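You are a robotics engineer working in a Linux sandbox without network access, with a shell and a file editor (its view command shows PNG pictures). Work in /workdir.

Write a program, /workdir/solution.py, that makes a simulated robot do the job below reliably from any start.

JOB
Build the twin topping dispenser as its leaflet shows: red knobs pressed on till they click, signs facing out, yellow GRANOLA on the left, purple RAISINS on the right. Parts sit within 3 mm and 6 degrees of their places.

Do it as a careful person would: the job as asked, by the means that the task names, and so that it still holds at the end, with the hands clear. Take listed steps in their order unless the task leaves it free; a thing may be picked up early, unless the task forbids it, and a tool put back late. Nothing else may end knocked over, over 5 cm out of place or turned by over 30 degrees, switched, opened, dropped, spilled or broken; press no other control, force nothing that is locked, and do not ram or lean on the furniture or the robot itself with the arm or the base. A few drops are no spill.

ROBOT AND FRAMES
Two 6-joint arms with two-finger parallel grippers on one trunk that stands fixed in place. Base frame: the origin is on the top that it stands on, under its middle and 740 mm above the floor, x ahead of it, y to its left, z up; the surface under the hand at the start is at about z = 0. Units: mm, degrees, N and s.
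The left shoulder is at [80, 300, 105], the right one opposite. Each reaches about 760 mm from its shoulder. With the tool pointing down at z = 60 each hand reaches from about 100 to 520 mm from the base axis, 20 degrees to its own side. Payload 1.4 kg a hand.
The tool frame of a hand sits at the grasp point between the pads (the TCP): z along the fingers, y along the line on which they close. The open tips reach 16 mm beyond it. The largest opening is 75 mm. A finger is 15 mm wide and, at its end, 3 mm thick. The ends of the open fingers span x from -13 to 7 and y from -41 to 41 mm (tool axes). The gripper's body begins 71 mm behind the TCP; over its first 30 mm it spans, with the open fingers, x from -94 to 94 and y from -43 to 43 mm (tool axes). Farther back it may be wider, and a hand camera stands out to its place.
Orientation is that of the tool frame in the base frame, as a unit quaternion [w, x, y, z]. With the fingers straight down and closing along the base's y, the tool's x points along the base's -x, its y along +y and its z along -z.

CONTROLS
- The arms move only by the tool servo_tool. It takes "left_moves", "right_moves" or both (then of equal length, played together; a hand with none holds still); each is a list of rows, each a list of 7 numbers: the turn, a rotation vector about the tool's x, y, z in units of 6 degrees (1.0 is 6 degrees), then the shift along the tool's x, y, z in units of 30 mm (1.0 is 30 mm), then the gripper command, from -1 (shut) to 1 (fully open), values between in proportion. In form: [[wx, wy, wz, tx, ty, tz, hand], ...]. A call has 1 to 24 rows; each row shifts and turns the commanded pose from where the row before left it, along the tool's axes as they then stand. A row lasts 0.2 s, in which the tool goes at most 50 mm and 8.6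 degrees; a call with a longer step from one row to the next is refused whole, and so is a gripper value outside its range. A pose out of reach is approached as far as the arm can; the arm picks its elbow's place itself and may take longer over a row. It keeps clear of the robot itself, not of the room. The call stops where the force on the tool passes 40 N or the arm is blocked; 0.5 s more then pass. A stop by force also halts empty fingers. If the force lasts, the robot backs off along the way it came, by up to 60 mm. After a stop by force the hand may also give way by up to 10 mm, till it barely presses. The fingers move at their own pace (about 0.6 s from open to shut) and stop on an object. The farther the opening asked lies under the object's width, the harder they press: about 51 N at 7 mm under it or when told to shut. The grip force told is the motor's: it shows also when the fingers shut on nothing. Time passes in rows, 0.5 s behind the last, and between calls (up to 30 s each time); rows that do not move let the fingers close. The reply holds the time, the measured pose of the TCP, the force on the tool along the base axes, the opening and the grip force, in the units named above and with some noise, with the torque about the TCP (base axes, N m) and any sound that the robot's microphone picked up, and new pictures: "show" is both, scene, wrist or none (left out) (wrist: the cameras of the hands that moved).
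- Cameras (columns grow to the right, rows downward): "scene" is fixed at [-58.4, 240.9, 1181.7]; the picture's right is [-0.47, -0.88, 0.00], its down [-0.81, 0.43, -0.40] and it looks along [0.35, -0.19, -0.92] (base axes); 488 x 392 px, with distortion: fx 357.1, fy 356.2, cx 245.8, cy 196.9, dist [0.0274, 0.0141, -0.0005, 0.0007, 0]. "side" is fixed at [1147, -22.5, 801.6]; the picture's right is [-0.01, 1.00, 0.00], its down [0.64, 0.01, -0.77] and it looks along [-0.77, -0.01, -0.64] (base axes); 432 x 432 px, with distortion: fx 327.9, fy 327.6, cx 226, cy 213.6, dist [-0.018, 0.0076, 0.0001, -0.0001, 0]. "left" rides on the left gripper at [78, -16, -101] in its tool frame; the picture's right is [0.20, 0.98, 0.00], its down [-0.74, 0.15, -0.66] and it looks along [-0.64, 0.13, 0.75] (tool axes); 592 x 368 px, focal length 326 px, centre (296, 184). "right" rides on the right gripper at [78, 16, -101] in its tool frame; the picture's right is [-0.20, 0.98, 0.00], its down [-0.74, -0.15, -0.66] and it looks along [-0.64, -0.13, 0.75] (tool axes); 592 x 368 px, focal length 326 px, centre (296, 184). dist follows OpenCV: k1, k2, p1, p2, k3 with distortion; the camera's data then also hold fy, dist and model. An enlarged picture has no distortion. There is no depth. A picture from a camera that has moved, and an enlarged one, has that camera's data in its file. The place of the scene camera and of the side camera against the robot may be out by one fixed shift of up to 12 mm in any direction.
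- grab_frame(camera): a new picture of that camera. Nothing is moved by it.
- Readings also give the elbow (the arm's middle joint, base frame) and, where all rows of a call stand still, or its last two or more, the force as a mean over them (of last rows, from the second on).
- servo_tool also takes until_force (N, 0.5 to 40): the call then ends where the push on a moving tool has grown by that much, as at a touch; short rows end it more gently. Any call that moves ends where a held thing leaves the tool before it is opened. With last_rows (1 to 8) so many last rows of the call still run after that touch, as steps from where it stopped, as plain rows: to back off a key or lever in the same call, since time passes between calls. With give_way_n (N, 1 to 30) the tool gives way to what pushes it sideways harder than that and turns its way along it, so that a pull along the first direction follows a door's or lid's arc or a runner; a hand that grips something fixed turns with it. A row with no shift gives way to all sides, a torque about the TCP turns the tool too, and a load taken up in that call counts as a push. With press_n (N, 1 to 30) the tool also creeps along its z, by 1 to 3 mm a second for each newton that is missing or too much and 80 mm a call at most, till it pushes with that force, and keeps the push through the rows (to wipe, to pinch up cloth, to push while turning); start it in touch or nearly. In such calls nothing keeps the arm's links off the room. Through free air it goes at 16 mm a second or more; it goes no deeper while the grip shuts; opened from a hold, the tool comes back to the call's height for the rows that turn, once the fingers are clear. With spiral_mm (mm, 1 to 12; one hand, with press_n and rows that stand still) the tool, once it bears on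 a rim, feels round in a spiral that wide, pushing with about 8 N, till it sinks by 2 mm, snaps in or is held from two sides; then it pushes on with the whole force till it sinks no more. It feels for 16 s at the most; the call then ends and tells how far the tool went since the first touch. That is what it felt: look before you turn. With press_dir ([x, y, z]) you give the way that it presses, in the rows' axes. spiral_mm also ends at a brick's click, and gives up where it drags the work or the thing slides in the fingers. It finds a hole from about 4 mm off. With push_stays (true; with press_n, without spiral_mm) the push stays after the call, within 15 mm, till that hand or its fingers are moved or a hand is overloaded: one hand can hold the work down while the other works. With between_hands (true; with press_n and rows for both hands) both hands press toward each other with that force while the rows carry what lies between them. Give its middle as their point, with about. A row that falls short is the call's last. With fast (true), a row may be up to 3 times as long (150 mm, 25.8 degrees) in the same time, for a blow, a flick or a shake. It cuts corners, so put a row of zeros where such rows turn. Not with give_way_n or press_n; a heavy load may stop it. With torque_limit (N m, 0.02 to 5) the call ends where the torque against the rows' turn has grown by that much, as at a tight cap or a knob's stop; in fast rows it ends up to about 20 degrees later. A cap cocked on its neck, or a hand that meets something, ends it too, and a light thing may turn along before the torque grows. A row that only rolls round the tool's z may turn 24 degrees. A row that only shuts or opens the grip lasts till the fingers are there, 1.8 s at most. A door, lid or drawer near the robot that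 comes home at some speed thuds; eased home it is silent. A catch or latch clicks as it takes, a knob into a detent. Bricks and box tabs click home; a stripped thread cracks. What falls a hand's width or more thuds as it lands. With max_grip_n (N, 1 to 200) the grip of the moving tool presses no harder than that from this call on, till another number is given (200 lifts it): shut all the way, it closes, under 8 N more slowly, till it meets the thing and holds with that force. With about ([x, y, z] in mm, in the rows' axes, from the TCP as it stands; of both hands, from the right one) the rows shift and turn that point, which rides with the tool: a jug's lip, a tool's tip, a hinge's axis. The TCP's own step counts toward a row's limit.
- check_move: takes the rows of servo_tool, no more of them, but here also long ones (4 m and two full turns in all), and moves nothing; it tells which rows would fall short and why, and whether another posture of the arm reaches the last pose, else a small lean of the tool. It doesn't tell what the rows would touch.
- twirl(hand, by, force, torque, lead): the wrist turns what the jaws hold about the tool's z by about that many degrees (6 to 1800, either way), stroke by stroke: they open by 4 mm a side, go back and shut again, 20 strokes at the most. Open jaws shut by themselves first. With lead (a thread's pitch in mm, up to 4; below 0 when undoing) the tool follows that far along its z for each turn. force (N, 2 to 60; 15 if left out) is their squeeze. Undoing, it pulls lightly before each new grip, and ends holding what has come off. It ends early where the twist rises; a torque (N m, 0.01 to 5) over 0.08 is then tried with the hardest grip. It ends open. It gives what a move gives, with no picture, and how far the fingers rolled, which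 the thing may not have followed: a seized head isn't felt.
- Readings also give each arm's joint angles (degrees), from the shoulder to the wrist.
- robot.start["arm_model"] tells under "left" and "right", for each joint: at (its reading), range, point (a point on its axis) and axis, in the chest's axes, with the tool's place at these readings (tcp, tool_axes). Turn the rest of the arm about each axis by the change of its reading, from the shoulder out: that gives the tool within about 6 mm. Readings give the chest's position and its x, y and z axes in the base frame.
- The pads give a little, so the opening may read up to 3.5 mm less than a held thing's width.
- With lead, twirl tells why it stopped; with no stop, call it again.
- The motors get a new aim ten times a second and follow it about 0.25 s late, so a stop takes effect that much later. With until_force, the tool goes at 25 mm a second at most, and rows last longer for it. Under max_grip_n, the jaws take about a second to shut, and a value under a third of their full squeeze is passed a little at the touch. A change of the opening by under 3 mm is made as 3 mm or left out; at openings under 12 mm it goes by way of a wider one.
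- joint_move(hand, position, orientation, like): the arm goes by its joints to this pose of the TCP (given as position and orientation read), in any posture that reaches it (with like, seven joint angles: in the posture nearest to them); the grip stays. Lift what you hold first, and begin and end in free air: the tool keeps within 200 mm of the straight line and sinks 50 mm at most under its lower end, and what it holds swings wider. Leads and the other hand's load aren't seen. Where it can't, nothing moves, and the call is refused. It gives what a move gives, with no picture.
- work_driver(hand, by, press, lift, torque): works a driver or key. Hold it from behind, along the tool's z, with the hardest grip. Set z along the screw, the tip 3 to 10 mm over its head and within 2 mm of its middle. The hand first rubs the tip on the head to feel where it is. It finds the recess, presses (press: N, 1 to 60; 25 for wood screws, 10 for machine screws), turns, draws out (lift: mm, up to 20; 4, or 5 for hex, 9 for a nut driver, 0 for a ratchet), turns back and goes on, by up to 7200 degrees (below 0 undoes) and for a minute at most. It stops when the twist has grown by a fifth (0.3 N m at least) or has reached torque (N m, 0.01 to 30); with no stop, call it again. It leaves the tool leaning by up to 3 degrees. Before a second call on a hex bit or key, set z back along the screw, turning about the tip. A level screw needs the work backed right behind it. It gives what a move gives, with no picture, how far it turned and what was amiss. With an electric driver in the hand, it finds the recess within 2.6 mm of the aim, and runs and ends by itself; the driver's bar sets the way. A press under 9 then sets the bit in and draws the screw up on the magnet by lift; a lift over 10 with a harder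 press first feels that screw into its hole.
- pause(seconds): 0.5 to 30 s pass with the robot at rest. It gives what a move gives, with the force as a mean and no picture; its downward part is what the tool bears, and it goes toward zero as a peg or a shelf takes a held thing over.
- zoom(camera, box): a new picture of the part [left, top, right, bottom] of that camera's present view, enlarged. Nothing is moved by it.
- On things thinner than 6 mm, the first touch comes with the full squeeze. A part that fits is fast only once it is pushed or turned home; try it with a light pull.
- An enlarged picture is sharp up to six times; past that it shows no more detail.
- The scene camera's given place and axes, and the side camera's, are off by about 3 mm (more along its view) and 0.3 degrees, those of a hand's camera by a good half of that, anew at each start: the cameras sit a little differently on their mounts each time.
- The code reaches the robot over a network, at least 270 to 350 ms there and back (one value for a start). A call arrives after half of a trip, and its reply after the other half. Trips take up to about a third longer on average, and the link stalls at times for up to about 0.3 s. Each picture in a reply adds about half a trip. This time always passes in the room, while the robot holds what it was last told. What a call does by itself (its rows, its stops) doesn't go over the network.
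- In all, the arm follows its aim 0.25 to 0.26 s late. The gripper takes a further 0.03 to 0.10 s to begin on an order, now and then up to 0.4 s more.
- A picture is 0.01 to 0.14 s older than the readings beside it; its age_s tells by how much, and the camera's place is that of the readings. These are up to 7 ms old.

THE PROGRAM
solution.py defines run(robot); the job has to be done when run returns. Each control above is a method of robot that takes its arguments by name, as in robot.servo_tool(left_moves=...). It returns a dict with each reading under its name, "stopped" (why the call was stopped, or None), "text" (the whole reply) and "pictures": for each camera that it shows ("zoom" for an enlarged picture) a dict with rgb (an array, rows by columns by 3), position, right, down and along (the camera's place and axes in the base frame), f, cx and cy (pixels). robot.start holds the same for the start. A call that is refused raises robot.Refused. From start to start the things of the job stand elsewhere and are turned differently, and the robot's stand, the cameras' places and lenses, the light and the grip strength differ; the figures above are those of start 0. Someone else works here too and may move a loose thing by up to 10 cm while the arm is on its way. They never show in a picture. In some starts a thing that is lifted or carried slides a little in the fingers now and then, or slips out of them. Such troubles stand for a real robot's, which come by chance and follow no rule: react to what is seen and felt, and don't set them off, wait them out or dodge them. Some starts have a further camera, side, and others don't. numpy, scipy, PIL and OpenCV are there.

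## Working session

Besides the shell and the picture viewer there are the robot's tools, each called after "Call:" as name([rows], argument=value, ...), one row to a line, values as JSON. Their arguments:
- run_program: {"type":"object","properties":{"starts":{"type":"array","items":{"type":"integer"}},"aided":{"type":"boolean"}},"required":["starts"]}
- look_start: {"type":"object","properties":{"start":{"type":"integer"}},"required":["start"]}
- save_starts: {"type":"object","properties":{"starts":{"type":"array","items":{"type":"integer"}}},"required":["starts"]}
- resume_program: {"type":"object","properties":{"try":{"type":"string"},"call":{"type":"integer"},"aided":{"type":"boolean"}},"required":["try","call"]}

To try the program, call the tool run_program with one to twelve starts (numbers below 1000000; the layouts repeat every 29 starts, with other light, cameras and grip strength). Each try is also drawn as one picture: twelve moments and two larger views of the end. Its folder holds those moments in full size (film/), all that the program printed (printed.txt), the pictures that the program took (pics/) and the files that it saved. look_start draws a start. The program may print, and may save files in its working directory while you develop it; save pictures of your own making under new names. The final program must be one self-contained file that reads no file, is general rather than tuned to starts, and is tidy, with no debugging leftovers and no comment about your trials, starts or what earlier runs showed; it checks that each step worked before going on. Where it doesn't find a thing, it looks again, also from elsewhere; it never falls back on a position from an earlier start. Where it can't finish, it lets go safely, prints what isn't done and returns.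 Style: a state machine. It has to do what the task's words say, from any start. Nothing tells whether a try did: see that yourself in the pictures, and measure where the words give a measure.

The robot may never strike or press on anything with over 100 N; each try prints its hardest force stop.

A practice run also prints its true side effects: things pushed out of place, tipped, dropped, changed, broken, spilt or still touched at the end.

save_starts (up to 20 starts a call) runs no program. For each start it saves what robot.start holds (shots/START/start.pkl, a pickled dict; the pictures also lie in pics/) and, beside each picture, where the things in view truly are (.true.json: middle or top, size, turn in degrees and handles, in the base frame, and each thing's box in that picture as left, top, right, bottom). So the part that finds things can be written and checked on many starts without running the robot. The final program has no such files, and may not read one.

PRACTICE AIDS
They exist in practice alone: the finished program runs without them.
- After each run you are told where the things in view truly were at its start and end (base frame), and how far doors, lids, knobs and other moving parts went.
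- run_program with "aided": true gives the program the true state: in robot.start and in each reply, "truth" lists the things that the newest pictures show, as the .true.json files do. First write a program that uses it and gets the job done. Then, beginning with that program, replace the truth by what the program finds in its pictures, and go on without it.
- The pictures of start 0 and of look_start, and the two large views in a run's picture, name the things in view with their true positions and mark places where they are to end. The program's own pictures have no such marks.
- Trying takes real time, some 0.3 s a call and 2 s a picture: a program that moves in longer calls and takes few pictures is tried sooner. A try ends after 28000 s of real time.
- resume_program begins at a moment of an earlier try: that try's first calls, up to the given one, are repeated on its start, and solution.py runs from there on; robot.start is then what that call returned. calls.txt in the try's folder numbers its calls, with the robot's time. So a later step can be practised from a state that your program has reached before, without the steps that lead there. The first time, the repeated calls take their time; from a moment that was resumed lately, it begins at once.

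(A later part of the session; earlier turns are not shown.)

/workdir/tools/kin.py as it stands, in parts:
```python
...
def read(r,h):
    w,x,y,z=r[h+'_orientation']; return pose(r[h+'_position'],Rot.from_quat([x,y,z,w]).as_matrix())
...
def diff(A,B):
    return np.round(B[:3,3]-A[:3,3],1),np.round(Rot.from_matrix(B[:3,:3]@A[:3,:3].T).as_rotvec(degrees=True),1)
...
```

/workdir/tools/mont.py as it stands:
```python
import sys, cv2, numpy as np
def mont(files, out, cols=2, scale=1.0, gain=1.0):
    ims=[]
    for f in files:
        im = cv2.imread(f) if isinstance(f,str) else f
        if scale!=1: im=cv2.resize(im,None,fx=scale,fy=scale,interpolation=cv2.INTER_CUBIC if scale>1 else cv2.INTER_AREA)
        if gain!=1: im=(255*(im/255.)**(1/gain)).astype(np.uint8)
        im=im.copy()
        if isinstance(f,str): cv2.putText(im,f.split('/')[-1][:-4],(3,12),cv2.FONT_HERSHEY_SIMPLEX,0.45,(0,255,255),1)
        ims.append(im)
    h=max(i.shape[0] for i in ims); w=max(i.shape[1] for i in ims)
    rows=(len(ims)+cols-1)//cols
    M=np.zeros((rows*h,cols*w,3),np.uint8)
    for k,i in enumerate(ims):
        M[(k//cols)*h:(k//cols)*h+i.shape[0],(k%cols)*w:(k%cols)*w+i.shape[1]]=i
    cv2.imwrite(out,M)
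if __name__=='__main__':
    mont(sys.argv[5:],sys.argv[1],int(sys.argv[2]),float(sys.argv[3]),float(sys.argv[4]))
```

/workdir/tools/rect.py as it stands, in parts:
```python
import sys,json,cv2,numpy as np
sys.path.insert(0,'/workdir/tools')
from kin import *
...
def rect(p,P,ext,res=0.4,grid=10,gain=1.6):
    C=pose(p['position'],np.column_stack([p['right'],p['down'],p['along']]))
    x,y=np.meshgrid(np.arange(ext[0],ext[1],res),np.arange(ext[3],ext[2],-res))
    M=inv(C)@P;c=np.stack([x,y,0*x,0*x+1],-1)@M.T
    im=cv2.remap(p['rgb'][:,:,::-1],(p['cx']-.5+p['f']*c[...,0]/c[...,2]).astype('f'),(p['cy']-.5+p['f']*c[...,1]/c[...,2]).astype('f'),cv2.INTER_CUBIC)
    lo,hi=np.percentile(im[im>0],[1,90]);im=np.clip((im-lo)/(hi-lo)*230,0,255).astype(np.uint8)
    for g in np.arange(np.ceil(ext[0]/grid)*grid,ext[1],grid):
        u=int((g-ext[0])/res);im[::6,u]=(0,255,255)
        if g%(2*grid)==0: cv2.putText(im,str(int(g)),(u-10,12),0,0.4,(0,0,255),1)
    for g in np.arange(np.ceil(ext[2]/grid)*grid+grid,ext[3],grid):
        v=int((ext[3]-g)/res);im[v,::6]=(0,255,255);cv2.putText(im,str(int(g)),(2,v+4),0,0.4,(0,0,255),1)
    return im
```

View /workdir/v/a.png

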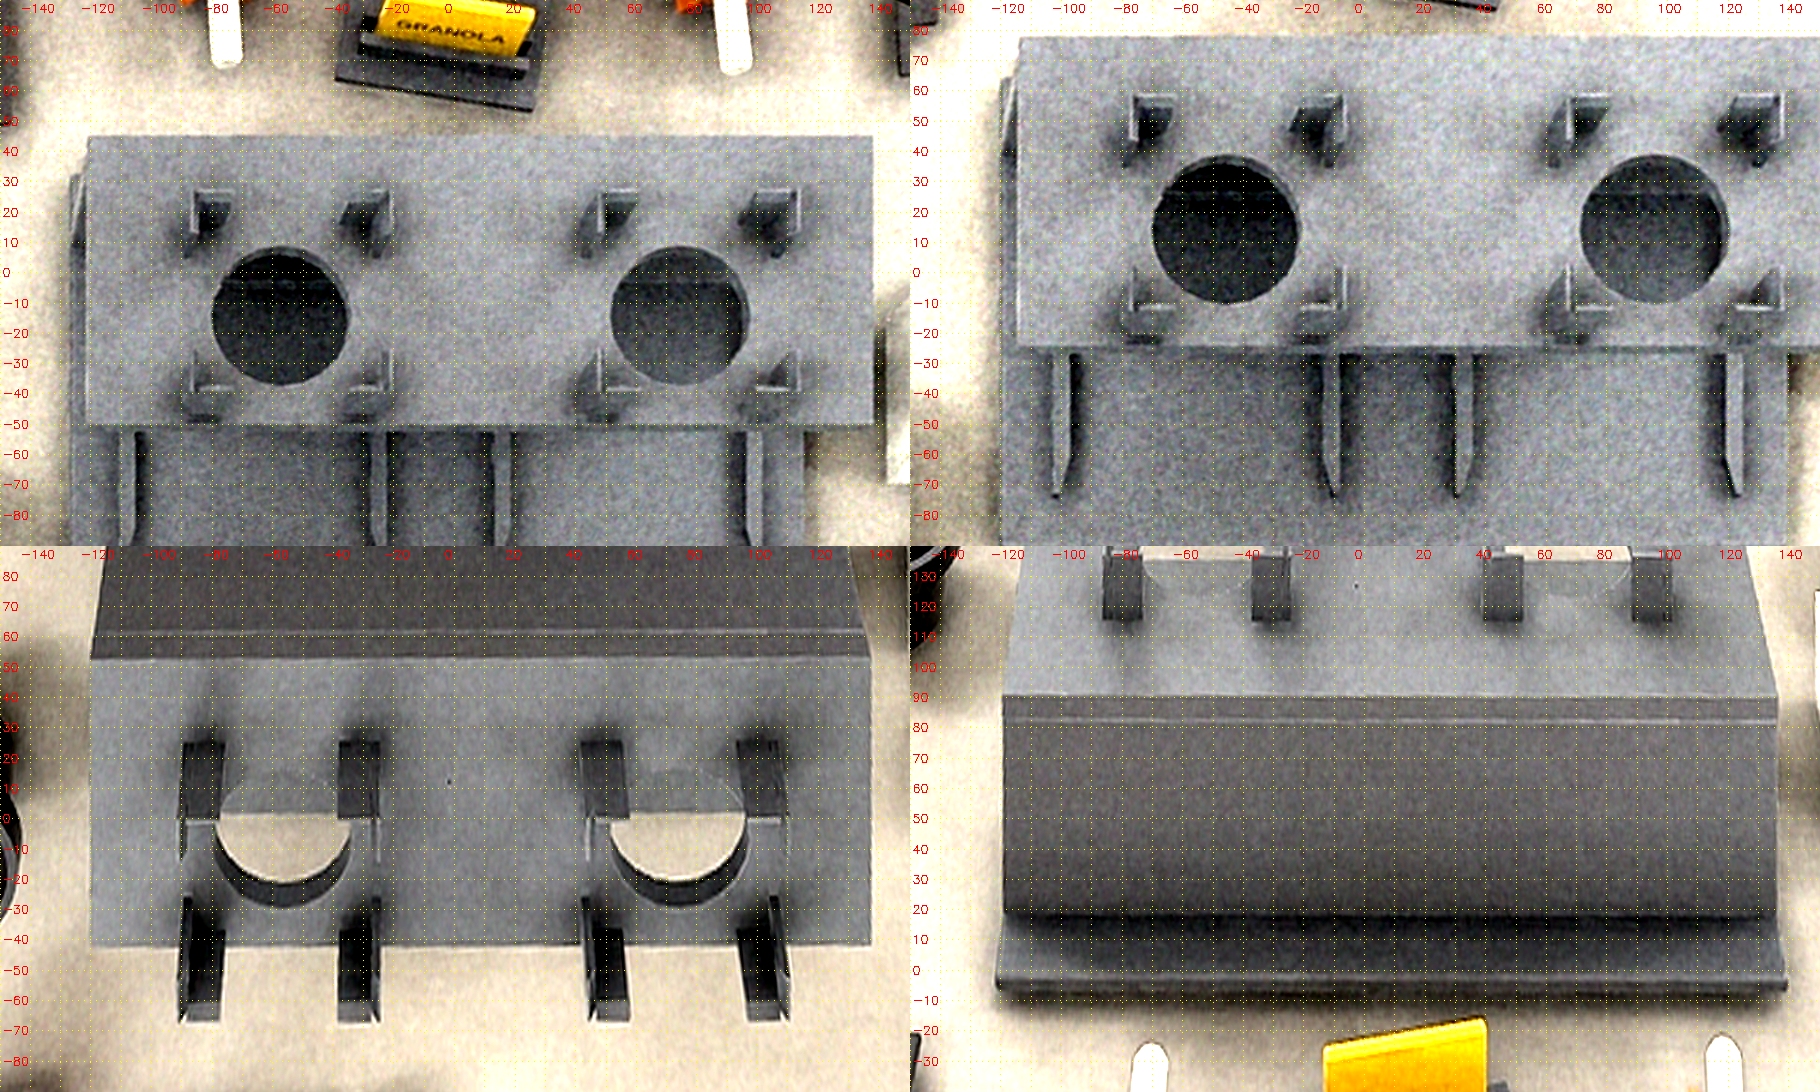

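```bash
cd /workdir; mkdir -p src; cat > src/a_base.py <<'EOF'
"""Builds the twin topping dispenser with a two-armed robot. Units: mm, degrees, N."""
import itertools

import cv2
import numpy as np
from scipy.spatial import ConvexHull

cv2.setNumThreads(1)

# ---------------------------------------------------------------- poses

X, Y, Z = np.eye(3)
SIDE = {"left": 1, "right": -1}
OTHER = {"left": "right", "right": "left"}


def unit(v):
    v = np.asarray(v, float)
    return v / np.maximum(np.linalg.norm(v, axis=-1, keepdims=True), 1e-12)


def norm(v):
    return float(np.linalg.norm(v))


def cross(a, b):
    return a[..., [1, 2, 0]] * b[..., [2, 0, 1]] - a[..., [2, 0, 1]] * b[..., [1, 2, 0]]


def wrap(deg, period=360.0):
    return (deg + period / 2) % period - period / 2


def shift(x, y=None, z=None):
    T = np.eye(4)
    T[:3, 3] = x if y is None else (x, y, z)
    return T


def turn(axis, deg=None):
    """A turn by deg about axis, or by a rotation vector in degrees."""
    w = np.asarray(axis, float) if deg is None else unit(axis) * deg
    T = np.eye(4)
    T[:3, :3] = cv2.Rodrigues(np.radians(w))[0]
    return T


def inv(T):
    U = np.eye(4)
    U[:3, :3] = T[:3, :3].T
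    U[:3, 3] = -U[:3, :3] @ T[:3, 3]
    return U


def apply(T, points):
    return np.asarray(points, float) @ T[:3, :3].T + T[:3, 3]


def rotvec(T):
    return np.degrees(cv2.Rodrigues(np.ascontiguousarray(T[:3, :3]))[0].ravel())


def twist(T):
    """The six numbers of a pose: rotation vector, then shift."""
    return np.concatenate([rotvec(T), T[:3, 3]])


def untwist(d):
    T = turn(d[:3])
    T[:3, 3] = d[3:]
    return T


def flat(x, y, yaw, z=0.0):
    return shift(x, y, z) @ turn(Z, yaw)


def yaw_of(T):
    return float(np.degrees(np.arctan2(T[1, 0], T[0, 0])))


def apart(A, B):
    """Distance and angle between two poses."""
    return norm(A[:3, 3] - B[:3, 3]), norm(rotvec(inv(A) @ B))


def blend(A, B, s):
    T = A @ turn(rotvec(inv(A) @ B) * s)
    T[:3, 3] = A[:3, 3] + s * (B[:3, 3] - A[:3, 3])
    return T


def axes_pose(point, x, y, z):
    U, _, Vt = np.linalg.svd(np.column_stack([x, y, z]))
    T = shift(point)
    T[:3, :3] = U @ Vt
    return T


def quaternion_pose(point, q):
    w, v = q[0], np.array(q[1:])
    return shift(point) @ turn(v, 2 * np.degrees(np.arctan2(norm(v), w)))

EOF
cat > src/b_shape.py <<'EOF'

# ---------------------------------------------------------------- shapes

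EDGE_STEP = 2.0


def box_corners(x, y, z):
    return np.array(list(itertools.product(x, y, z)), float)


def prism(outline, axis, span):
    """Corners of an outline in the two other axes, drawn out along one axis."""
    return np.array([np.insert(np.array(p, float), axis, s) for p in outline for s in span])


class Shape:
    """A rigid thing made of convex pieces; it knows its edges and what it hides."""

    def __init__(self):
        self.corners, self.lines, self.pieces, self.boxes = [], [], [], []

    def piece(self, corners, at=None, clear=False, edges=True, opaque=True):
        corners = corners if at is None else apply(at, corners)
        hull = ConvexHull(corners)
        planes = hull.equations
        self.pieces.append((np.unique(planes.round(5), axis=0), opaque and not clear, corners))
        first = len(self.corners)
        self.corners.extend(corners)
        for face, others in enumerate(hull.neighbors if edges else []):
            for k, other in enumerate(others):
                n1, n2 = planes[face, :3], planes[other, :3]
                if face < other and n1 @ n2 < 0.9999:
                    i, j = np.delete(hull.simplices[face], k) + first
                    self.lines.append((i, j, n1, n2, n1 @ n2 > 0.94, clear, True))

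    def box(self, x, y, z, **how):
        self.piece(box_corners(x, y, z), **how)

    def lathe(self, profile, at=None, sides=24):
        """Edges of a body of revolution; the profile (r, z) runs with the material on its left."""
        at = np.eye(4) if at is None else at
        profile = np.array(profile, float)
        angles = np.arange(sides) * 2 * np.pi / sides
        first = len(self.corners)
        for r, z in profile:
            self.corners.extend(apply(at, np.c_[r * np.cos(angles), r * np.sin(angles), np.full(sides, z)]))
        run = unit(np.diff(profile, axis=0))

        def normal(band, k):
            a = (k + 0.5) * 2 * np.pi / sides
            return at[:3, :3] @ (run[band, 1] * np.cos(a), run[band, 1] * np.sin(a), -run[band, 0])

        for band, k in itertools.product(range(len(run)), range(sides)):
            i = first + band * sides + k
            if band:
                j = first + band * sides + (k + 1) % sides
                self.lines.append((i, j, normal(band - 1, k), normal(band, k), False, False, False))
            if run[band, 1] > 0.2:
                self.lines.append((i, i + sides, normal(band, k - 1), normal(band, k), True, False, False))

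    def rod(self, radius, span, at=None, sides=12):
        """The hiding body of a round piece whose edges come from lathe."""
        angles = np.arange(sides) * 2 * np.pi / sides
        self.piece(prism(radius * np.c_[np.cos(angles), np.sin(angles)], 2, span), at, edges=False)

    def finish(self):
        """Sample the edges and drop those that are seams or lie inside."""
        V = np.array(self.corners)
        i, j, n1, n2, smooth, clear, hulled = (np.array(c) for c in zip(*self.lines))
        length = np.linalg.norm(V[i] - V[j], axis=1)
        count = np.where(length < 1.2, 0, np.maximum(1, length // EDGE_STEP)).astype(int)
        line = np.repeat(np.arange(len(i)), count)
        along = (np.concatenate([np.arange(c) for c in count]) + 0.5) / count[line]
        points = V[i[line]] + along[:, None] * (V[j] - V[i])[line]
        run, out = unit(V[j] - V[i])[line], unit(n1 + n2)[line]
        angles = np.radians(np.arange(3, 360, 10))[:, None, None]
        ring = points + 0.12 * (np.cos(angles) * out + np.sin(angles) * cross(run, out))
        filled = np.zeros(ring.shape[:2], bool)
        for planes, _, corners in self.pieces:
            near = np.all((points > corners.min(0) - 0.2) & (points < corners.max(0) + 0.2), axis=1)
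            filled[:, near] |= (ring[:, near] @ planes[:, :3].T + planes[:, 3]).max(-1) < 1e-4
        share = filled.mean(0)
        keep = ~hulled[line] | (np.abs(share - 0.5) > 0.04) & (share < 0.9) | smooth[line] & (share < 0.55)
        hollow = hulled[line] & (share > 0.55)
        free = -(filled * 1.0 - 0.5)[:, :, None] * (ring - points)
        out = np.where(hollow[:, None], unit(free.sum(0)), out)
        self.points, self.run, self.out = points[keep], run[keep], out[keep]
        self.line, self.along, self.length = line[keep], along[keep], length[line][keep]
        self.n1, self.n2, self.hollow = n1[self.line], n2[self.line], hollow[keep]
        self.smooth, self.clear = smooth[self.line], clear[self.line]
        self.rank = (np.arange(len(self.line)) * 0.618034) % 1
        self.lower, self.upper = V.min(0), V.max(0)
        self.middle, self.radius = (self.lower + self.upper) / 2, norm(self.upper - self.lower) / 2
        opaque = [p for p in self.pieces if p[1]]
        self.hiders = [p[0].astype(np.float32) for p in opaque]
        self.hider_middles = np.array([(p[2].max(0) + p[2].min(0)) / 2 for p in opaque])
        self.hider_radii = np.array([norm(np.ptp(p[2], axis=0)) / 2 for p in opaque])
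        return self

    def hides(self, eye, points):
        """Which of the points lie behind this shape as seen from the eye, all in its own frame."""
        hidden = np.zeros(len(points), bool)
        rays = (points - eye).astype(np.float32)
        reach = np.linalg.norm(rays, axis=1)
        offset = self.hider_middles - eye
        ahead = offset @ (rays / reach[:, None]).T
        radii = self.hider_radii[:, None]
        close = ((offset ** 2).sum(1)[:, None] - ahead ** 2 < radii ** 2) & (ahead - radii < reach)
        for k in np.flatnonzero(close.any(1)):
            which = np.flatnonzero(close[k] & ~hidden)
            planes = self.hiders[k]
            rate = planes[:, :3] @ rays[which].T
            rate[np.abs(rate) < 1e-6] = 1e-6
            meet = -(planes[:, :3] @ eye + planes[:, 3]).astype(np.float32)[:, None] / rate
            enter = np.where(rate < 0, meet, 0).max(0, initial=0)
            hidden[which] = enter < np.where(rate > 0, meet, 1).min(0, initial=1)
        return hidden

EOF
cat > src/d_vision.py <<'EOF'

# ---------------------------------------------------------------- fitting shapes to pictures


class Node:
    """A frame whose pose in its parent is known to within a spread, and may be refined."""

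    def __init__(self, local, parent=None, spread=None, shape=None, measured=True):
        self.local, self.prior, self.parent = local.copy(), local.copy(), parent
        self.shape, self.measured = shape, measured and shape is not None
        self.information = None
        if spread is not None:
            spread = np.asarray(spread, float)
            self.information = np.linalg.inv(spread) if spread.ndim == 2 else np.diag(spread ** -2)

    @property
    def pose(self):
        return self.local if self.parent is None else self.parent.pose @ self.local

    @pose.setter
    def pose(self, T):
        self.local = T.copy() if self.parent is None else inv(self.parent.pose) @ T

    def chain(self):
        own = [] if self.information is None else [self]
        return own if self.parent is None else self.parent.chain() + own

    def error(self):
        return twist(inv(self.prior) @ self.local)


class View:
    """A picture with the node of the camera that took it."""

    def __init__(self, picture, camera=None):
        self.f, self.centre = picture["f"], np.array([picture["cx"], picture["cy"]]) - 0.5
        self.rgb = np.ascontiguousarray(picture["rgb"])
        if "dist" in picture:
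            K = np.array([[self.f, 0, self.centre[0]], [0, picture["fy"], self.centre[1]], [0, 0, 1]])
            ideal = K.copy()
            ideal[1, 1] = self.f
            self.rgb = cv2.undistort(self.rgb, K, np.array(picture["dist"], float), None, ideal)
        self.size = np.array(self.rgb.shape[1::-1])
        self.camera = camera or Node(camera_pose(picture))
        self.cache = {}

    def project(self, points):
        c = apply(inv(self.camera.pose), points)
        return self.centre + self.f * c[..., :2] / np.maximum(c[..., 2:], 1.0), c[..., 2]

    def inside(self, pixels, border=3):
        return np.all((pixels > border) & (pixels < self.size - 1 - border), axis=-1)

    def on_plane(self, pixels, height):
        T = self.camera.pose
        pixels = np.asarray(pixels, float)
        rays = np.concatenate([(pixels - self.centre) / self.f, np.ones_like(pixels[..., :1])], -1) @ T[:3, :3].T
        return T[:3, 3] + rays * (height - T[2, 3]) / rays[..., 2:]

    def levels(self):
        """The picture in units in which equal contrasts are about equally large."""
        if "levels" not in self.cache:
            image = self.rgb.astype(np.float32)
            self.cache["levels"] = cv2.GaussianBlur(100 * np.log(image + 40), (0, 0), 0.6)
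        return self.cache["levels"]

    def orientation_maps(self, blur):
        """For eight edge directions, how clearly such an edge lies at each pixel."""
        if blur not in self.cache:
            image = cv2.GaussianBlur(self.levels(), (0, 0), 0.9)
            gx, gy = cv2.Sobel(image, -1, 1, 0, scale=0.125), cv2.Sobel(image, -1, 0, 1, scale=0.125)
            a, b = (gx * gx - gy * gy).mean(2), 2 * (gx * gy).mean(2)
            strength = np.hypot(a, b)
            noise = max(float(np.median(strength[::4, ::4])), 0.01)
            level = strength / (strength + 14 * noise + 0.5 * cv2.blur(strength, (7, 7)))
            a, b = a / (strength + 1e-6), b / (strength + 1e-6)
            maps = []
            for k in range(8):
                agree = np.maximum(a * np.float32(np.cos(k * np.pi / 4)) + b * np.float32(np.sin(k * np.pi / 4)), 0)
                m = cv2.dilate(level * agree * agree, np.ones((blur, blur), np.uint8))
                m = cv2.GaussianBlur(m, (0, 0), 0.5 * blur)
                maps.append(m - 0.6 * cv2.blur(m, (10 * blur + 1, 10 * blur + 1)))
            self.cache[blur] = np.array(maps)
        return self.cache[blur]


def camera_pose(picture):
    return axes_pose(picture["position"], picture["right"], picture["down"], picture["along"])


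def visible(view, node, others, gap=7.0, border=3):
    """Indices of the node's edge points that the view shows, about gap pixels apart."""
    shape, T = node.shape, node.pose
    eye = apply(inv(T), view.camera.pose[:3, 3])
    rays = shape.points - eye
    distance = np.linalg.norm(rays, axis=1)
    rays = rays / distance[:, None]
    face1, face2 = (rays * shape.n1).sum(1), (rays * shape.n2).sum(1)
    scale = np.linalg.norm(cross(rays, shape.run), axis=1) * view.f / distance
    keep = np.where(shape.smooth, face1 * face2 < 0, (np.minimum(face1, face2) < 0) | shape.clear | shape.hollow)
    keep &= (shape.rank < EDGE_STEP * scale / gap) & (scale > 0.35 * view.f / distance)
    index = np.flatnonzero(keep)
    points = apply(T, shape.points[index] + 0.3 * shape.out[index])
    pixels, depth = view.project(points)
    keep = view.inside(pixels, border) & (depth > 15)
    index, points = index[keep], points[keep]
    for other in [node] + [o for o in others if o is not node and o.shape is not None]:
        if len(index):
            U = inv(other.pose)
            keep = ~other.shape.hides(apply(U, view.camera.pose[:3, 3]), apply(U, points))
            index, points = index[keep], points[keep]
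    return index


def edge_geometry(view, node, index):
    """World points, their pixels, the edges' normals in the picture and the pixels' rate per mm."""
    T, C = node.pose, view.camera.pose
    points = apply(T, node.shape.points[index])
    c = (points - C[:3, 3]) @ C[:3, :3]
    c[:, 2] = np.maximum(c[:, 2], 1.0)
    ray = c[:, :2] / c[:, 2:]
    run = node.shape.run[index] @ T[:3, :3].T @ C[:3, :3]
    tangent = unit(run[:, :2] - ray * run[:, 2:])
    normal = np.c_[-tangent[:, 1], tangent[:, 0]]
    rate = np.c_[normal, -(normal * ray).sum(1)] * (view.f / c[:, 2:])
    return points, view.centre + view.f * ray, normal, rate @ C[:3, :3].T


def edge_peaks(view, pixels, normal, reach):
    """The three clearest edges across each model edge: their offsets and how sure they are."""
    steps = np.arange(-reach - 2, reach + 3, dtype=np.float32)
    taps = np.array([-3, -1.5, 0, 1.5, 3], np.float32)
    n = normal.astype(np.float32)[:, None, None, :]
    grid = pixels.astype(np.float32)[:, None, None, :] + n * steps[:, None, None] \
        + n[..., ::-1] * np.float32([1, -1]) * taps[:, None]
    image = cv2.remap(view.levels(), grid.reshape(len(pixels), -1, 2), None, cv2.INTER_LINEAR,
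                      borderMode=cv2.BORDER_REPLICATE)
    profile = image.reshape(len(pixels), len(steps), len(taps), 3).mean(2)
    slope = np.sqrt(((profile[:, 2:] - profile[:, :-2]) ** 2).mean(2)) / 2
    before, here, after = slope[:, :-2], slope[:, 1:-1], slope[:, 2:]
    height = np.where((here > before) & (here >= after), here, 0)
    best = np.argsort(-height, axis=1)[:, :3]
    before, here, after, height = (np.take_along_axis(a, best, 1) for a in (before, here, after, height))
    offset = steps[2:-2][best] + np.clip(0.5 * (after - before) / np.maximum(2 * here - before - after, 1e-6), -1, 1)
    noise = max(float(np.percentile(slope, 35)), 0.15)
    sure = height ** 2 / (height ** 2 + (3.5 * noise) ** 2 + (0.3 * height[:, :1]) ** 2)
    return offset, sure ** 2


def edge_jacobian(view, node, points, rate, free):
    J = np.zeros((len(points), 6 * len(free)))
    for sign, chain in ((1, node.chain()), (-1, view.camera.chain())):
        for link in chain:
            T, k = link.pose, 6 * free.index(link)
            J[:, k:k + 3] += sign * np.radians(cross(points - T[:3, 3], rate)) @ T[:3, :3]
            J[:, k + 3:k + 6] += sign * rate @ T[:3, :3]
    return J


def fit(views, nodes, reaches=(8, 4, 3), gap=7.0):
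    """Refine all free nodes so that the shapes' edges meet the pictures' edges.

    Sets support (the share of its edge points that were met), seen (their number)
    and covariance on the nodes."""
    free = []
    for link in [l for n in nodes for l in n.chain()] + [l for v in views for l in v.camera.chain()]:
        if link not in free:
            free.append(link)
    prior = np.zeros((6 * len(free),) * 2)
    for k, link in enumerate(free):
        prior[6 * k:6 * k + 6, 6 * k:6 * k + 6] = link.information
    pairs, hessian = [], prior
    for stage, reach in enumerate(reaches):
        if stage == 0 or reaches[stage - 1] > 4:
            pairs = [(v, n, visible(v, n, nodes, gap)) for v in views for n in nodes if n.measured]
            pairs = [p for p in pairs if len(p[2]) > 2]
        if not pairs:
            break
        parts = []
        for view, node, index in pairs:
            points, pixels, normal, rate = edge_geometry(view, node, index)
            slack = np.hypot(0.45, 0.12 * np.linalg.norm(rate, axis=1))
            crowd = np.full(len(index), 1 / (1 + len(index) / 60))
            parts.append((edge_jacobian(view, node, points, rate, free), *edge_peaks(view, pixels, normal, reach),
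                          slack, crowd))
        J, offset, sure, slack, crowd = (np.concatenate(c) for c in zip(*parts))
        error = np.concatenate([link.error() for link in free])
        step = np.zeros(len(error))
        for width in np.geomspace(0.5 * reach, 0.12 * reach, 6):
            spread = np.hypot(width, slack)
            miss = offset - (J @ step)[:, None]
            like = sure * np.exp(-0.5 * (miss / spread[:, None]) ** 2)
            share = like / (0.12 + like.sum(1, keepdims=True))
            weight = share.sum(1) * crowd / spread ** 2
            aim = (share * offset).sum(1) / np.maximum(share.sum(1), 1e-9)
            hessian = prior + J.T @ (J * weight[:, None])
            step = np.linalg.solve(hessian, J.T @ (weight * aim) - prior @ error)
        for k, link in enumerate(free):
            link.local = link.local @ untwist(step[6 * k:6 * k + 6])
        met = like.max(1)
    for node in nodes:
        node.support, node.seen = 0.0, 0
    first = 0
    for _, node, index in pairs:
        node.support += met[first:first + len(index)].sum()
        node.seen += len(index)
        first += len(index)
    for node in nodes:
        node.support /= max(node.seen, 1)
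    covariance = np.linalg.inv(hessian)
    for k, link in enumerate(free):
        link.covariance = covariance[6 * k:6 * k + 6, 6 * k:6 * k + 6]


def edge_template(view, nodes, others, gap):
    """Pixels and direction bins of the nodes' visible edges."""
    parts = [edge_geometry(view, n, visible(view, n, others, gap, border=-30))[1:3] for n in nodes]
    pixels, normal = (np.concatenate(c) for c in zip(*parts))
    return pixels, np.round(np.arctan2(normal[:, 1], normal[:, 0]) * 8 / np.pi).astype(int) % 8


def slide(view, pixels, bins, reach, blur):
    """Mean edge clearness of a template for each shift within reach: scores and their shifts."""
    maps = view.orientation_maps(blur)
    stride = max(1, blur - 1)
    n = int(reach // stride)
    total = np.zeros((2 * n + 1, 2 * n + 1), np.float32)
    key = ("padded", blur)
    border = n * stride + 32
    if key not in view.cache or view.cache[key][0] < border:
        view.cache[key] = border, np.pad(maps, ((0, 0), (border, border), (border, border)))
    border, padded = view.cache[key]
    first = np.clip(np.round(pixels).astype(int), -31, view.size + 30) + border - n * stride
    span = 2 * n * stride + 1
    for (u, v), b in zip(first.tolist(), bins.tolist()):
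        total += padded[b, v:v + span:stride, u:u + span:stride]
    return total / max(len(bins), 1), np.arange(-n, n + 1) * stride

EOF
```

```text
(no output)
```

```bash
cd /workdir; cat > tools/models.py <<'EOF'
def four(): return [turn(Z,90*k) for k in range(4)]
def mirror(sx=1,sy=1):
    return np.diag([sx,sy,1,1.])
def m_stand(p):
    s=Shape()
    s.box((-130,130),(-78,78),(0,p['bt']))
    s.box((-p['w'],p['w']),(p['wy'],p['sy1']),(p['bt'],p['sz0']))
    s.box((-p['w'],p['w']),(p['sy0'],p['sy1']),(p['sz0'],p['sz1']))
    for sx in (-1,1):
        at=shift(sx*p['sx'],p['hy'],0)
        s.lathe([(p['hr']+1,p['sz1']),(p['hr'],p['sz1']),(p['hr'],p['sz0'])],at)
        for m in (mirror(1),mirror(-1)):
            s.piece(prism([(p['r0'],p['ry1']),(p['r1'],p['ry1']),(p['r1'],p['ry0']),(p['rt'],p['ry0']),(p['r0'],p['ryc'])],2,(p['bt'],p['rz'])),at@m)
            for q in four():
                s.piece(prism([(p['b0'],p['sz1']),(p['b1'],p['sz1']),(p['b1'],p['bz']),(p['b2'],p['bz']),(p['b0'],p['bc'])],1,(p['ba'],p['bb'])),at@q@m)
    return s
def m_housing(p):
    s=Shape();w=p['w'];i=p['i']
    for q in (np.eye(4),turn(Z,180)):
        s.box((i,w),(-w,w),(0,p['h']),at=q)
        s.box((-p['n'],p['n']),(i,w),(0,p['nz']),at=q)
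        for m in (mirror(1),mirror(-1)):
            s.piece(prism([(i,0),(i,p['h']),(p['nc'],p['h']),(p['n'],p['ncz']),(p['n'],0)],1,(i,w)),q@m)
    return s
def m_chute(p):
    s=Shape()
    s.lathe([(p['ri'],0),(p['r'],0),(p['r'],p['z']),(p['R'],p['z']),(p['R'],p['h']),(p['Ri'],p['h']),(p['ri'],p['zi']),(p['ri'],0)])
    for k in range(8):
        a=np.tan(np.pi/8)
        s.piece(prism([(19.4,-19.4*a),(19.4,19.4*a),(19.8,19.8*a),(19.8,-19.8*a)],2,(0,28)),turn(Z,45*k),edges=False)
        s.piece(prism([(25.2,-25.2*a),(25.2,25.2*a),(26,26*a),(26,-26*a)],2,(30,38)),turn(Z,45*k),edges=False)
    return s
AX=turn(X,90)
def m_wheel(p):
    s=Shape()
    r,R,h=p['r'],p['R'],p['h']
    s.lathe([(0,-p['b']),(r-p['c'],-p['b']),(r,-p['b']+p['cz']),(r,-h),(R,-h),(R,h),(r,h),(r,p['f']-p['cz']),(r-p['c'],p['f']),(0,p['f'])],AX)
    s.rod(R-.2,(-h,h),AX);s.rod(r-.2,(-p['b']+1.5,p['f']-1.5),AX)
    for k in range(6):
        s.box((R-.4,p['v']),(-p['l'],p['l']),(-p['t'],p['t']),at=turn(Y,60*k))
    return s
def m_knob(p):
    s=Shape()
    s.lathe([(0,0),(p['r'],0),(p['r'],p['z']),(p['R'],p['z']),(p['R'],p['zc']),(p['Rc'],p['h']),(0,p['h'])])
    s.rod(p['R']-.5,(p['z'],p['zc']));s.rod(p['r']-.2,(0,p['z']));s.rod(p['Rc']-.5,(p['zc'],p['h']))
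    return s
def m_cover(p):
    s=Shape();w=p['w'];i=p['i']
    s.box((-w,w),(-w,w),(p['z0'],p['z1']));s.box((-i,i),(-i,i),(0,p['z0']))
    s.lathe([(p['r']+1,p['z1']),(p['r'],p['z1']),(p['r'],p['zc']),(p['rc'],p['h']),(0,p['h'])])
    s.rod(p['r']-.2,(p['z1'],p['zc']))
    return s
def m_pan(p):
    s=Shape();w=p['w'];t=p['t'];c=p['c'];l=p['l']
    s.box((-w+t,w-t),(-l+t,l-t),(0,p['fz']))
    for m in (mirror(1,1),mirror(-1,-1)):
        s.box((w-t,w),(-l+c,l-c),(0,p['h']),at=m)
        s.box((-w+c,w-c),(l-t,l),(0,p['h']),at=m)
    for m in (mirror(1,1),mirror(-1,1),mirror(1,-1),mirror(-1,-1)):
        s.piece(prism([(w,l-c),(w-.3*c,l-.3*c),(w-c,l),(w-c,l-t),(w-t,l-c)],2,(0,p['h'])),m,edges=False)
    s.box((-p['tw'],p['tw']),(-p['ty'],-l),(p['tz0'],p['tz1']))
    return s
def m_sign(p):
    s=Shape();s.box((-p['w'],p['w']),(-p['t'],p['t']),(0,p['h']));return s
def m_rack(p):
    s=Shape();s.box((-p['w'],p['w']),(-p['l'],p['l']),(0,p['z']))
    for y in (-26,26):
        for m in (mirror(1,1),mirror(1,-1)):
            s.piece(prism([(p['s0'],p['z']),(p['s1'],p['z']),(p['s1'],p['h']),(p['s2'],p['h']),(p['s0'],p['hc'])],0,(-p['sw'],p['sw'])),shift(0,y,0)@m)
    return s
def m_hopper(p):
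    s=Shape();W=p['W'];n=p['n'];t=p['t'];f=p['f']
    for q in four():
        s.box((W-t,W),(-W,W-t),(p['z3'],p['h']),at=q,clear=True)
        s.piece(np.array([(a-d,sg*(a-d),z) for a,z in ((n,p['z2']),(W,p['z3'])) for d in (0,t) for sg in (-1,1)]),q,clear=True)
        s.box((n-t,n),(-n,n-t),(p['z1'],p['z2']),at=q,clear=True)
        s.box((p['fi'],f),(-f,p['fi']),(p['z0'],p['z1']),at=q)
        for m in (mirror(1,1),mirror(1,-1)):
            s.piece(prism([(p['l0'],p['z0']),(p['l1'],p['z0']),(p['l1'],0),(p['l2'],0),(p['l0'],p['lc'])],1,(p['la'],p['lb'])),q@m)
    s.box((-p['hw'],p['hw']),(-p['hy'],-W),(p['hz0'],p['hz1']))
    for m in (mirror(1),mirror(-1)):
        s.box((p['hi'],p['hw']),(-p['hs'],-W),(p['hz1'],p['hz2']),at=m)
        s.box((p['hl'],p['hw']),(-p['hy'],-p['hs']),(p['hz1'],p['hz2']),at=m)
    return s
GUESS=dict(
 stand=dict(bt=6,w=130,wy=50,sy0=-36,sy1=59,sz0=76,sz1=84,sx=65,hy=0,hr=22.5,r0=41.5,r1=46.5,rt=45,ry0=-60,ryc=-50,ry1=50,rz=12,b0=29.7,b1=32.5,b2=32,bz=108,bc=103,ba=18,bb=31),
 housing=dict(w=29,i=25.5,h=40,n=6,nz=29,nc=8,ncz=38),
 chute=dict(ri=19,r=21.5,z=29,R=28.5,h=38,Ri=25,zi=28),
 wheel=dict(r=5,R=9,h=24.5,b=31.5,f=52.5,c=1.2,cz=1.5,v=23,l=22,t=1.4),
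 knob=dict(r=11,z=14,R=20.7,zc=27,Rc=18.7,h=29),
 cover=dict(w=48,i=44,z0=5,z1=9,r=11,zc=29.5,rc=9.5,h=31),
 pan=dict(w=40,l=52,t=2.5,c=5,fz=2.5,h=16,tw=15,ty=73,tz0=4,tz1=22),
 sign=dict(w=25,t=2,h=36),
 rack=dict(w=33,l=42,z=4,s0=2.5,s1=7,s2=4.5,h=14,hc=11,sw=29),
 hopper=dict(W=48,n=30,t=2.5,f=33,fi=25,z0=11,z1=15,z2=32,z3=58,h=106,l0=29.7,l1=33,l2=32.3,lc=4,la=19,lb=32,hw=30,hy=56,hz0=66,hz1=70,hz2=98,hi=26,hs=54,hl=22))
EOF
cat > tools/lib.py <<'EOF'
import sys,os,json,pickle,time
for f in ['src/a_base.py','src/b_shape.py','src/d_vision.py','tools/models.py']:
    exec(compile(open('/workdir/'+f).read(),'/workdir/'+f,'exec'))
sys.path.insert(0,'/workdir/tools')
from mont import mont
np.set_printoptions(precision=2,suppress=True,linewidth=170)
def loadpic(path):
    p=json.load(open(path+'.json'));p['rgb']=cv2.imread(path+'.png')[:,:,::-1].copy();return p
def draw(view,nodes,scale=1,gain=1.3,gap=3,text=None):
    im=view.rgb[:,:,::-1]
    im=(255*(im/255.)**(1/gain)).astype(np.uint8)
    im=cv2.resize(im,None,fx=scale,fy=scale,interpolation=cv2.INTER_CUBIC)
    for k,n in enumerate(nodes):
        if n.shape is None: continue
        idx=visible(view,n,nodes,gap)
        u,_=view.project(apply(n.pose,n.shape.points[idx]))
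        col=[(0,0,255),(255,0,0),(0,170,0),(255,0,255),(0,200,255)][k%5]
        for a in (u+.5)*scale:
            x,y=int(a[0]),int(a[1]);im[y:y+1+(scale>1.4),x:x+1+(scale>1.4)]=col
    if text: cv2.putText(im,text,(3,14),0,0.5,(0,255,255),1)
    return im
def aim(view,nodes,reach=60,blur=4,rolls=(0,),others=None):
    """turn the camera node so that the template matches best"""
    cam=view.camera;C0=cam.local.copy();best=(-9,None)
    for roll in rolls:
        cam.local=C0@turn(Z,roll)
        px,bins=edge_template(view,nodes,others or nodes,8)
        if len(px)<5: continue
        sc,st=slide(view,px,bins,reach,blur);j,i=np.unravel_index(sc.argmax(),sc.shape)
        if sc[j,i]>best[0]:
            m=px.mean(0);a=unit(np.append((m-view.centre)/view.f,1));b=unit(np.append((m+[st[i],st[j]]-view.centre)/view.f,1))
            best=(sc[j,i],cam.local@turn(np.degrees(cross(b,a))))
    cam.local=best[1] if best[1] is not None else C0
    return best[0]
def dimfit(items,dims,kinds,fixed=(),rounds=3,reach=4,sig=2.0,verbose=True):
    """items: list of (views,nodes); nodes have .kind"""
    for rd in range(rounds):
        shapes={k:globals()['m_'+k](dims[k]).finish() for k in {n.kind for _,ns in items for n in ns}}
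        keys=[(k,a) for k in kinds for a in dims[k] if (k,a) not in fixed]
        dV={}
        for k,a in keys:
            q=dict(dims[k]);q[a]+=0.01
            dV[k,a]=(np.array(globals()['m_'+k](q).corners)-np.array(shapes[k].corners))/0.01
        H=np.eye(len(keys))/sig**2;g=np.zeros(len(keys))
        for views,nodes in items:
            for n in nodes: n.shape=shapes[n.kind]
            fit(views,nodes,(reach,3,3),gap=4)
            free=[]
            for l in [l for n in nodes for l in n.chain()]+[l for v in views for l in v.camera.chain()]:
                if l not in free: free.append(l)
            m=6*len(free);A=np.zeros((m+len(keys),)*2);b=np.zeros(m+len(keys))
            for k,l in enumerate(free):
                A[6*k:6*k+6,6*k:6*k+6]=l.information;b[6*k:6*k+6]=-l.information@l.error()
            for v in views:
                for n in nodes:
                    if not n.measured: continue
                    idx=visible(v,n,nodes,4)
                    if len(idx)<3: continue
                    pts,px,nr,rate=edge_geometry(v,n,idx)
                    J=edge_jacobian(v,n,pts,rate,free);off,sure=edge_peaks(v,px,nr,reach+1)
                    s=n.shape;li=np.array([l[0] for l in s.lines])[s.line[idx]];lj=np.array([l[1] for l in s.lines])[s.line[idx]];t=s.along[idx][:,None]
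                    D=np.zeros((len(idx),len(keys)))
                    for c,(k,a) in enumerate(keys):
                        if k==n.kind: D[:,c]=((((1-t)*dV[k,a][li]+t*dV[k,a][lj])@n.pose[:3,:3].T)*rate).sum(1)
                    J=np.c_[J,D];like=sure*np.exp(-.5*(off/(reach*.5))**2);sh=like/(.12+like.sum(1,keepdims=True))
                    w=sh.sum(1)/2;t=(sh*off).sum(1)/np.maximum(sh.sum(1),1e-9)
                    A+=J.T@(J*w[:,None]);b+=J.T@(w*t)
            S=np.linalg.solve(A[:m,:m],A[:m,m:]);H+=A[m:,m:]-A[m:,:m]@S;g+=b[m:]-S.T@b[:m]
        d=np.linalg.solve(H,g);sd=np.sqrt(np.diag(np.linalg.inv(H)))
        for (k,a),x in zip(keys,d): dims[k][a]+=float(np.clip(x,-1,1))
    if verbose:
        for k in kinds: print(k,' '.join(f"{a}={dims[k][a]:.2f}({s:.2f},{x:+.2f})" for (kk,a),s,x in zip(keys,sd,d) if kk==k))
def loaddims():
    d={k:dict(v) for k,v in GUESS.items()}
    if os.path.exists('/workdir/tools/dims.json'):
        for k,v in json.load(open('/workdir/tools/dims.json')).items():
            d[k].update({a:x for a,x in v.items() if a in d[k]})
    return d
def savedims(d): json.dump({k:{a:round(x,2) for a,x in v.items()} for k,v in d.items()},open('/workdir/tools/dims.json','w'))
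EOF
cat > tools/f1.py <<'EOF'
exec(open('/workdir/tools/lib.py').read())
dims=loaddims();t=time.time()
sh={k:globals()['m_'+k](v).finish() for k,v in dims.items()};print(time.time()-t,{k:len(s.points) for k,s in sh.items()})
S=pickle.load(open('runs/006_start0/shots.pkl','rb'))
def node(kind,T,sp=None):
    n=Node(T,spread=sp,shape=sh[kind]);n.kind=kind;return n
ims=[];items=[]
for ps in [[S[f'stand{k}'],S[f'standR{k}'],S[f'standF{k}']] for k in range(4)]+[[loadpic('runs/003_start0/pics/004_zoom')],[loadpic('runs/003_start0/pics/009_zoom')]]:
    cam=Node(camera_pose(ps[0]),spread=[3,3,3,10,10,10] if len(ps)>1 else [.5,.5,.5,8,8,8]);vs=[View(p,cam) for p in ps]
    ns=[node('stand',flat(334,2,-93))]
    t=time.time();sc=aim(vs[0],ns,70,4,(-4,-2,0,2,4) if len(ps)>1 else (0,));t1=time.time()
    fit(vs[:1],ns,(12,8,8,5));fit(vs,ns,(8,6,4,3));print(sc,ns[0].support,ns[0].seen,cam.error(),t1-t,time.time()-t1)
    items.append((vs,ns))
dimfit(items,dims,['stand'],rounds=5,reach=6)
dimfit(items,dims,['stand'],rounds=4,reach=3)
savedims(dims)
mont([draw(v,ns,gain=1.5) for vs,ns in items[:4] for v in vs[:3]],'v/a.png',3)
EOF
python3 tools/f1.py
```

```text
0.12950420379638672 {'stand': 4046, 'housing': 620, 'chute': 792, 'wheel': 1836, 'knob': 528, 'cover': 1088, 'pan': 912, 'sign': 180, 'rack': 984, 'hopper': 3391}
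0.20712623 0.24376669461019498 1516 [ -0.16   1.89  -5.31 -20.91  -7.18  11.2 ] 0.0671083927154541 0.07023906707763672
0.20437203 0.27710732558065587 1655 [  0.72   4.62  -3.24 -15.61  -5.61   1.81] 0.0612030029296875 0.06265091896057129
0.24372236 0.23583130255707555 1223 [ 1.46  3.48 -0.43 -5.22 -3.06  1.63] 0.06166410446166992 0.05991387367248535
0.2231168 0.19478024275132935 1174 [-0.81  0.26 -3.06 -6.15 -0.02 14.34] 0.06136631965637207 0.06330180168151855
0.3214331 0.1852894218006583 631 [ -0.15  -0.39   0.03  -5.4  -10.27   2.92] 0.05193042755126953 0.04574227333068848
0.36617693 0.272504234369206 528 [-0.25  0.22  0.11  3.64  0.68 -4.51] 0.0454254150390625 0.03560590744018555
stand bt=5.06(0.17,-1.12) w=131.13(0.05,+0.07) wy=53.67(0.91,+0.03) sy0=-36.85(0.06,-0.11) sy1=60.06(0.07,-0.08) sz0=73.49(0.18,-1.33) sz1=81.04(0.17,-1.32) sx=66.61(0.03,+0.04) hy=-0.67(0.06,-0.10) hr=23.36(0.02,+0.02) r0=41.96(0.03,+0.04) r1=47.37(0.03,+0.04) rt=45.22(0.13,+0.07) ry0=-60.26(0.13,-0.34) ryc=-49.76(0.40,+0.08) ry1=50.00(2.00,+0.00) rz=11.31(0.17,-1.25) b0=30.50(0.02,+0.05) b1=32.71(0.02,+0.01) b2=32.35(0.03,+0.01) bz=104.20(0.18,-1.34) bc=100.86(0.19,-1.36) ba=18.82(0.02,-0.00) bb=33.14(0.03,+0.06)
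stand bt=3.09(0.17,-0.44) w=131.32(0.06,+0.04) wy=53.30(1.21,-0.31) sy0=-36.91(0.06,+0.10) sy1=60.08(0.07,+0.10) sz0=70.98(0.18,-0.61) sz1=78.56(0.17,-0.62) sx=66.69(0.03,+0.02) hy=-0.59(0.07,+0.11) hr=23.40(0.02,+0.00) r0=41.96(0.03,+0.00) r1=47.45(0.03,+0.01) rt=45.14(0.14,+0.04) ry0=-60.95(0.18,-0.25) ryc=-50.18(0.44,-0.06) ry1=50.00(2.00,-0.00) rz=8.72(0.17,-0.56) b0=30.22(0.02,-0.01) b1=32.88(0.02,+0.01) b2=32.48(0.03,+0.02) bz=101.50(0.18,-0.63) bc=98.44(0.19,-0.59) ba=19.00(0.02,+0.01) bb=33.07(0.03,+0.00)
```

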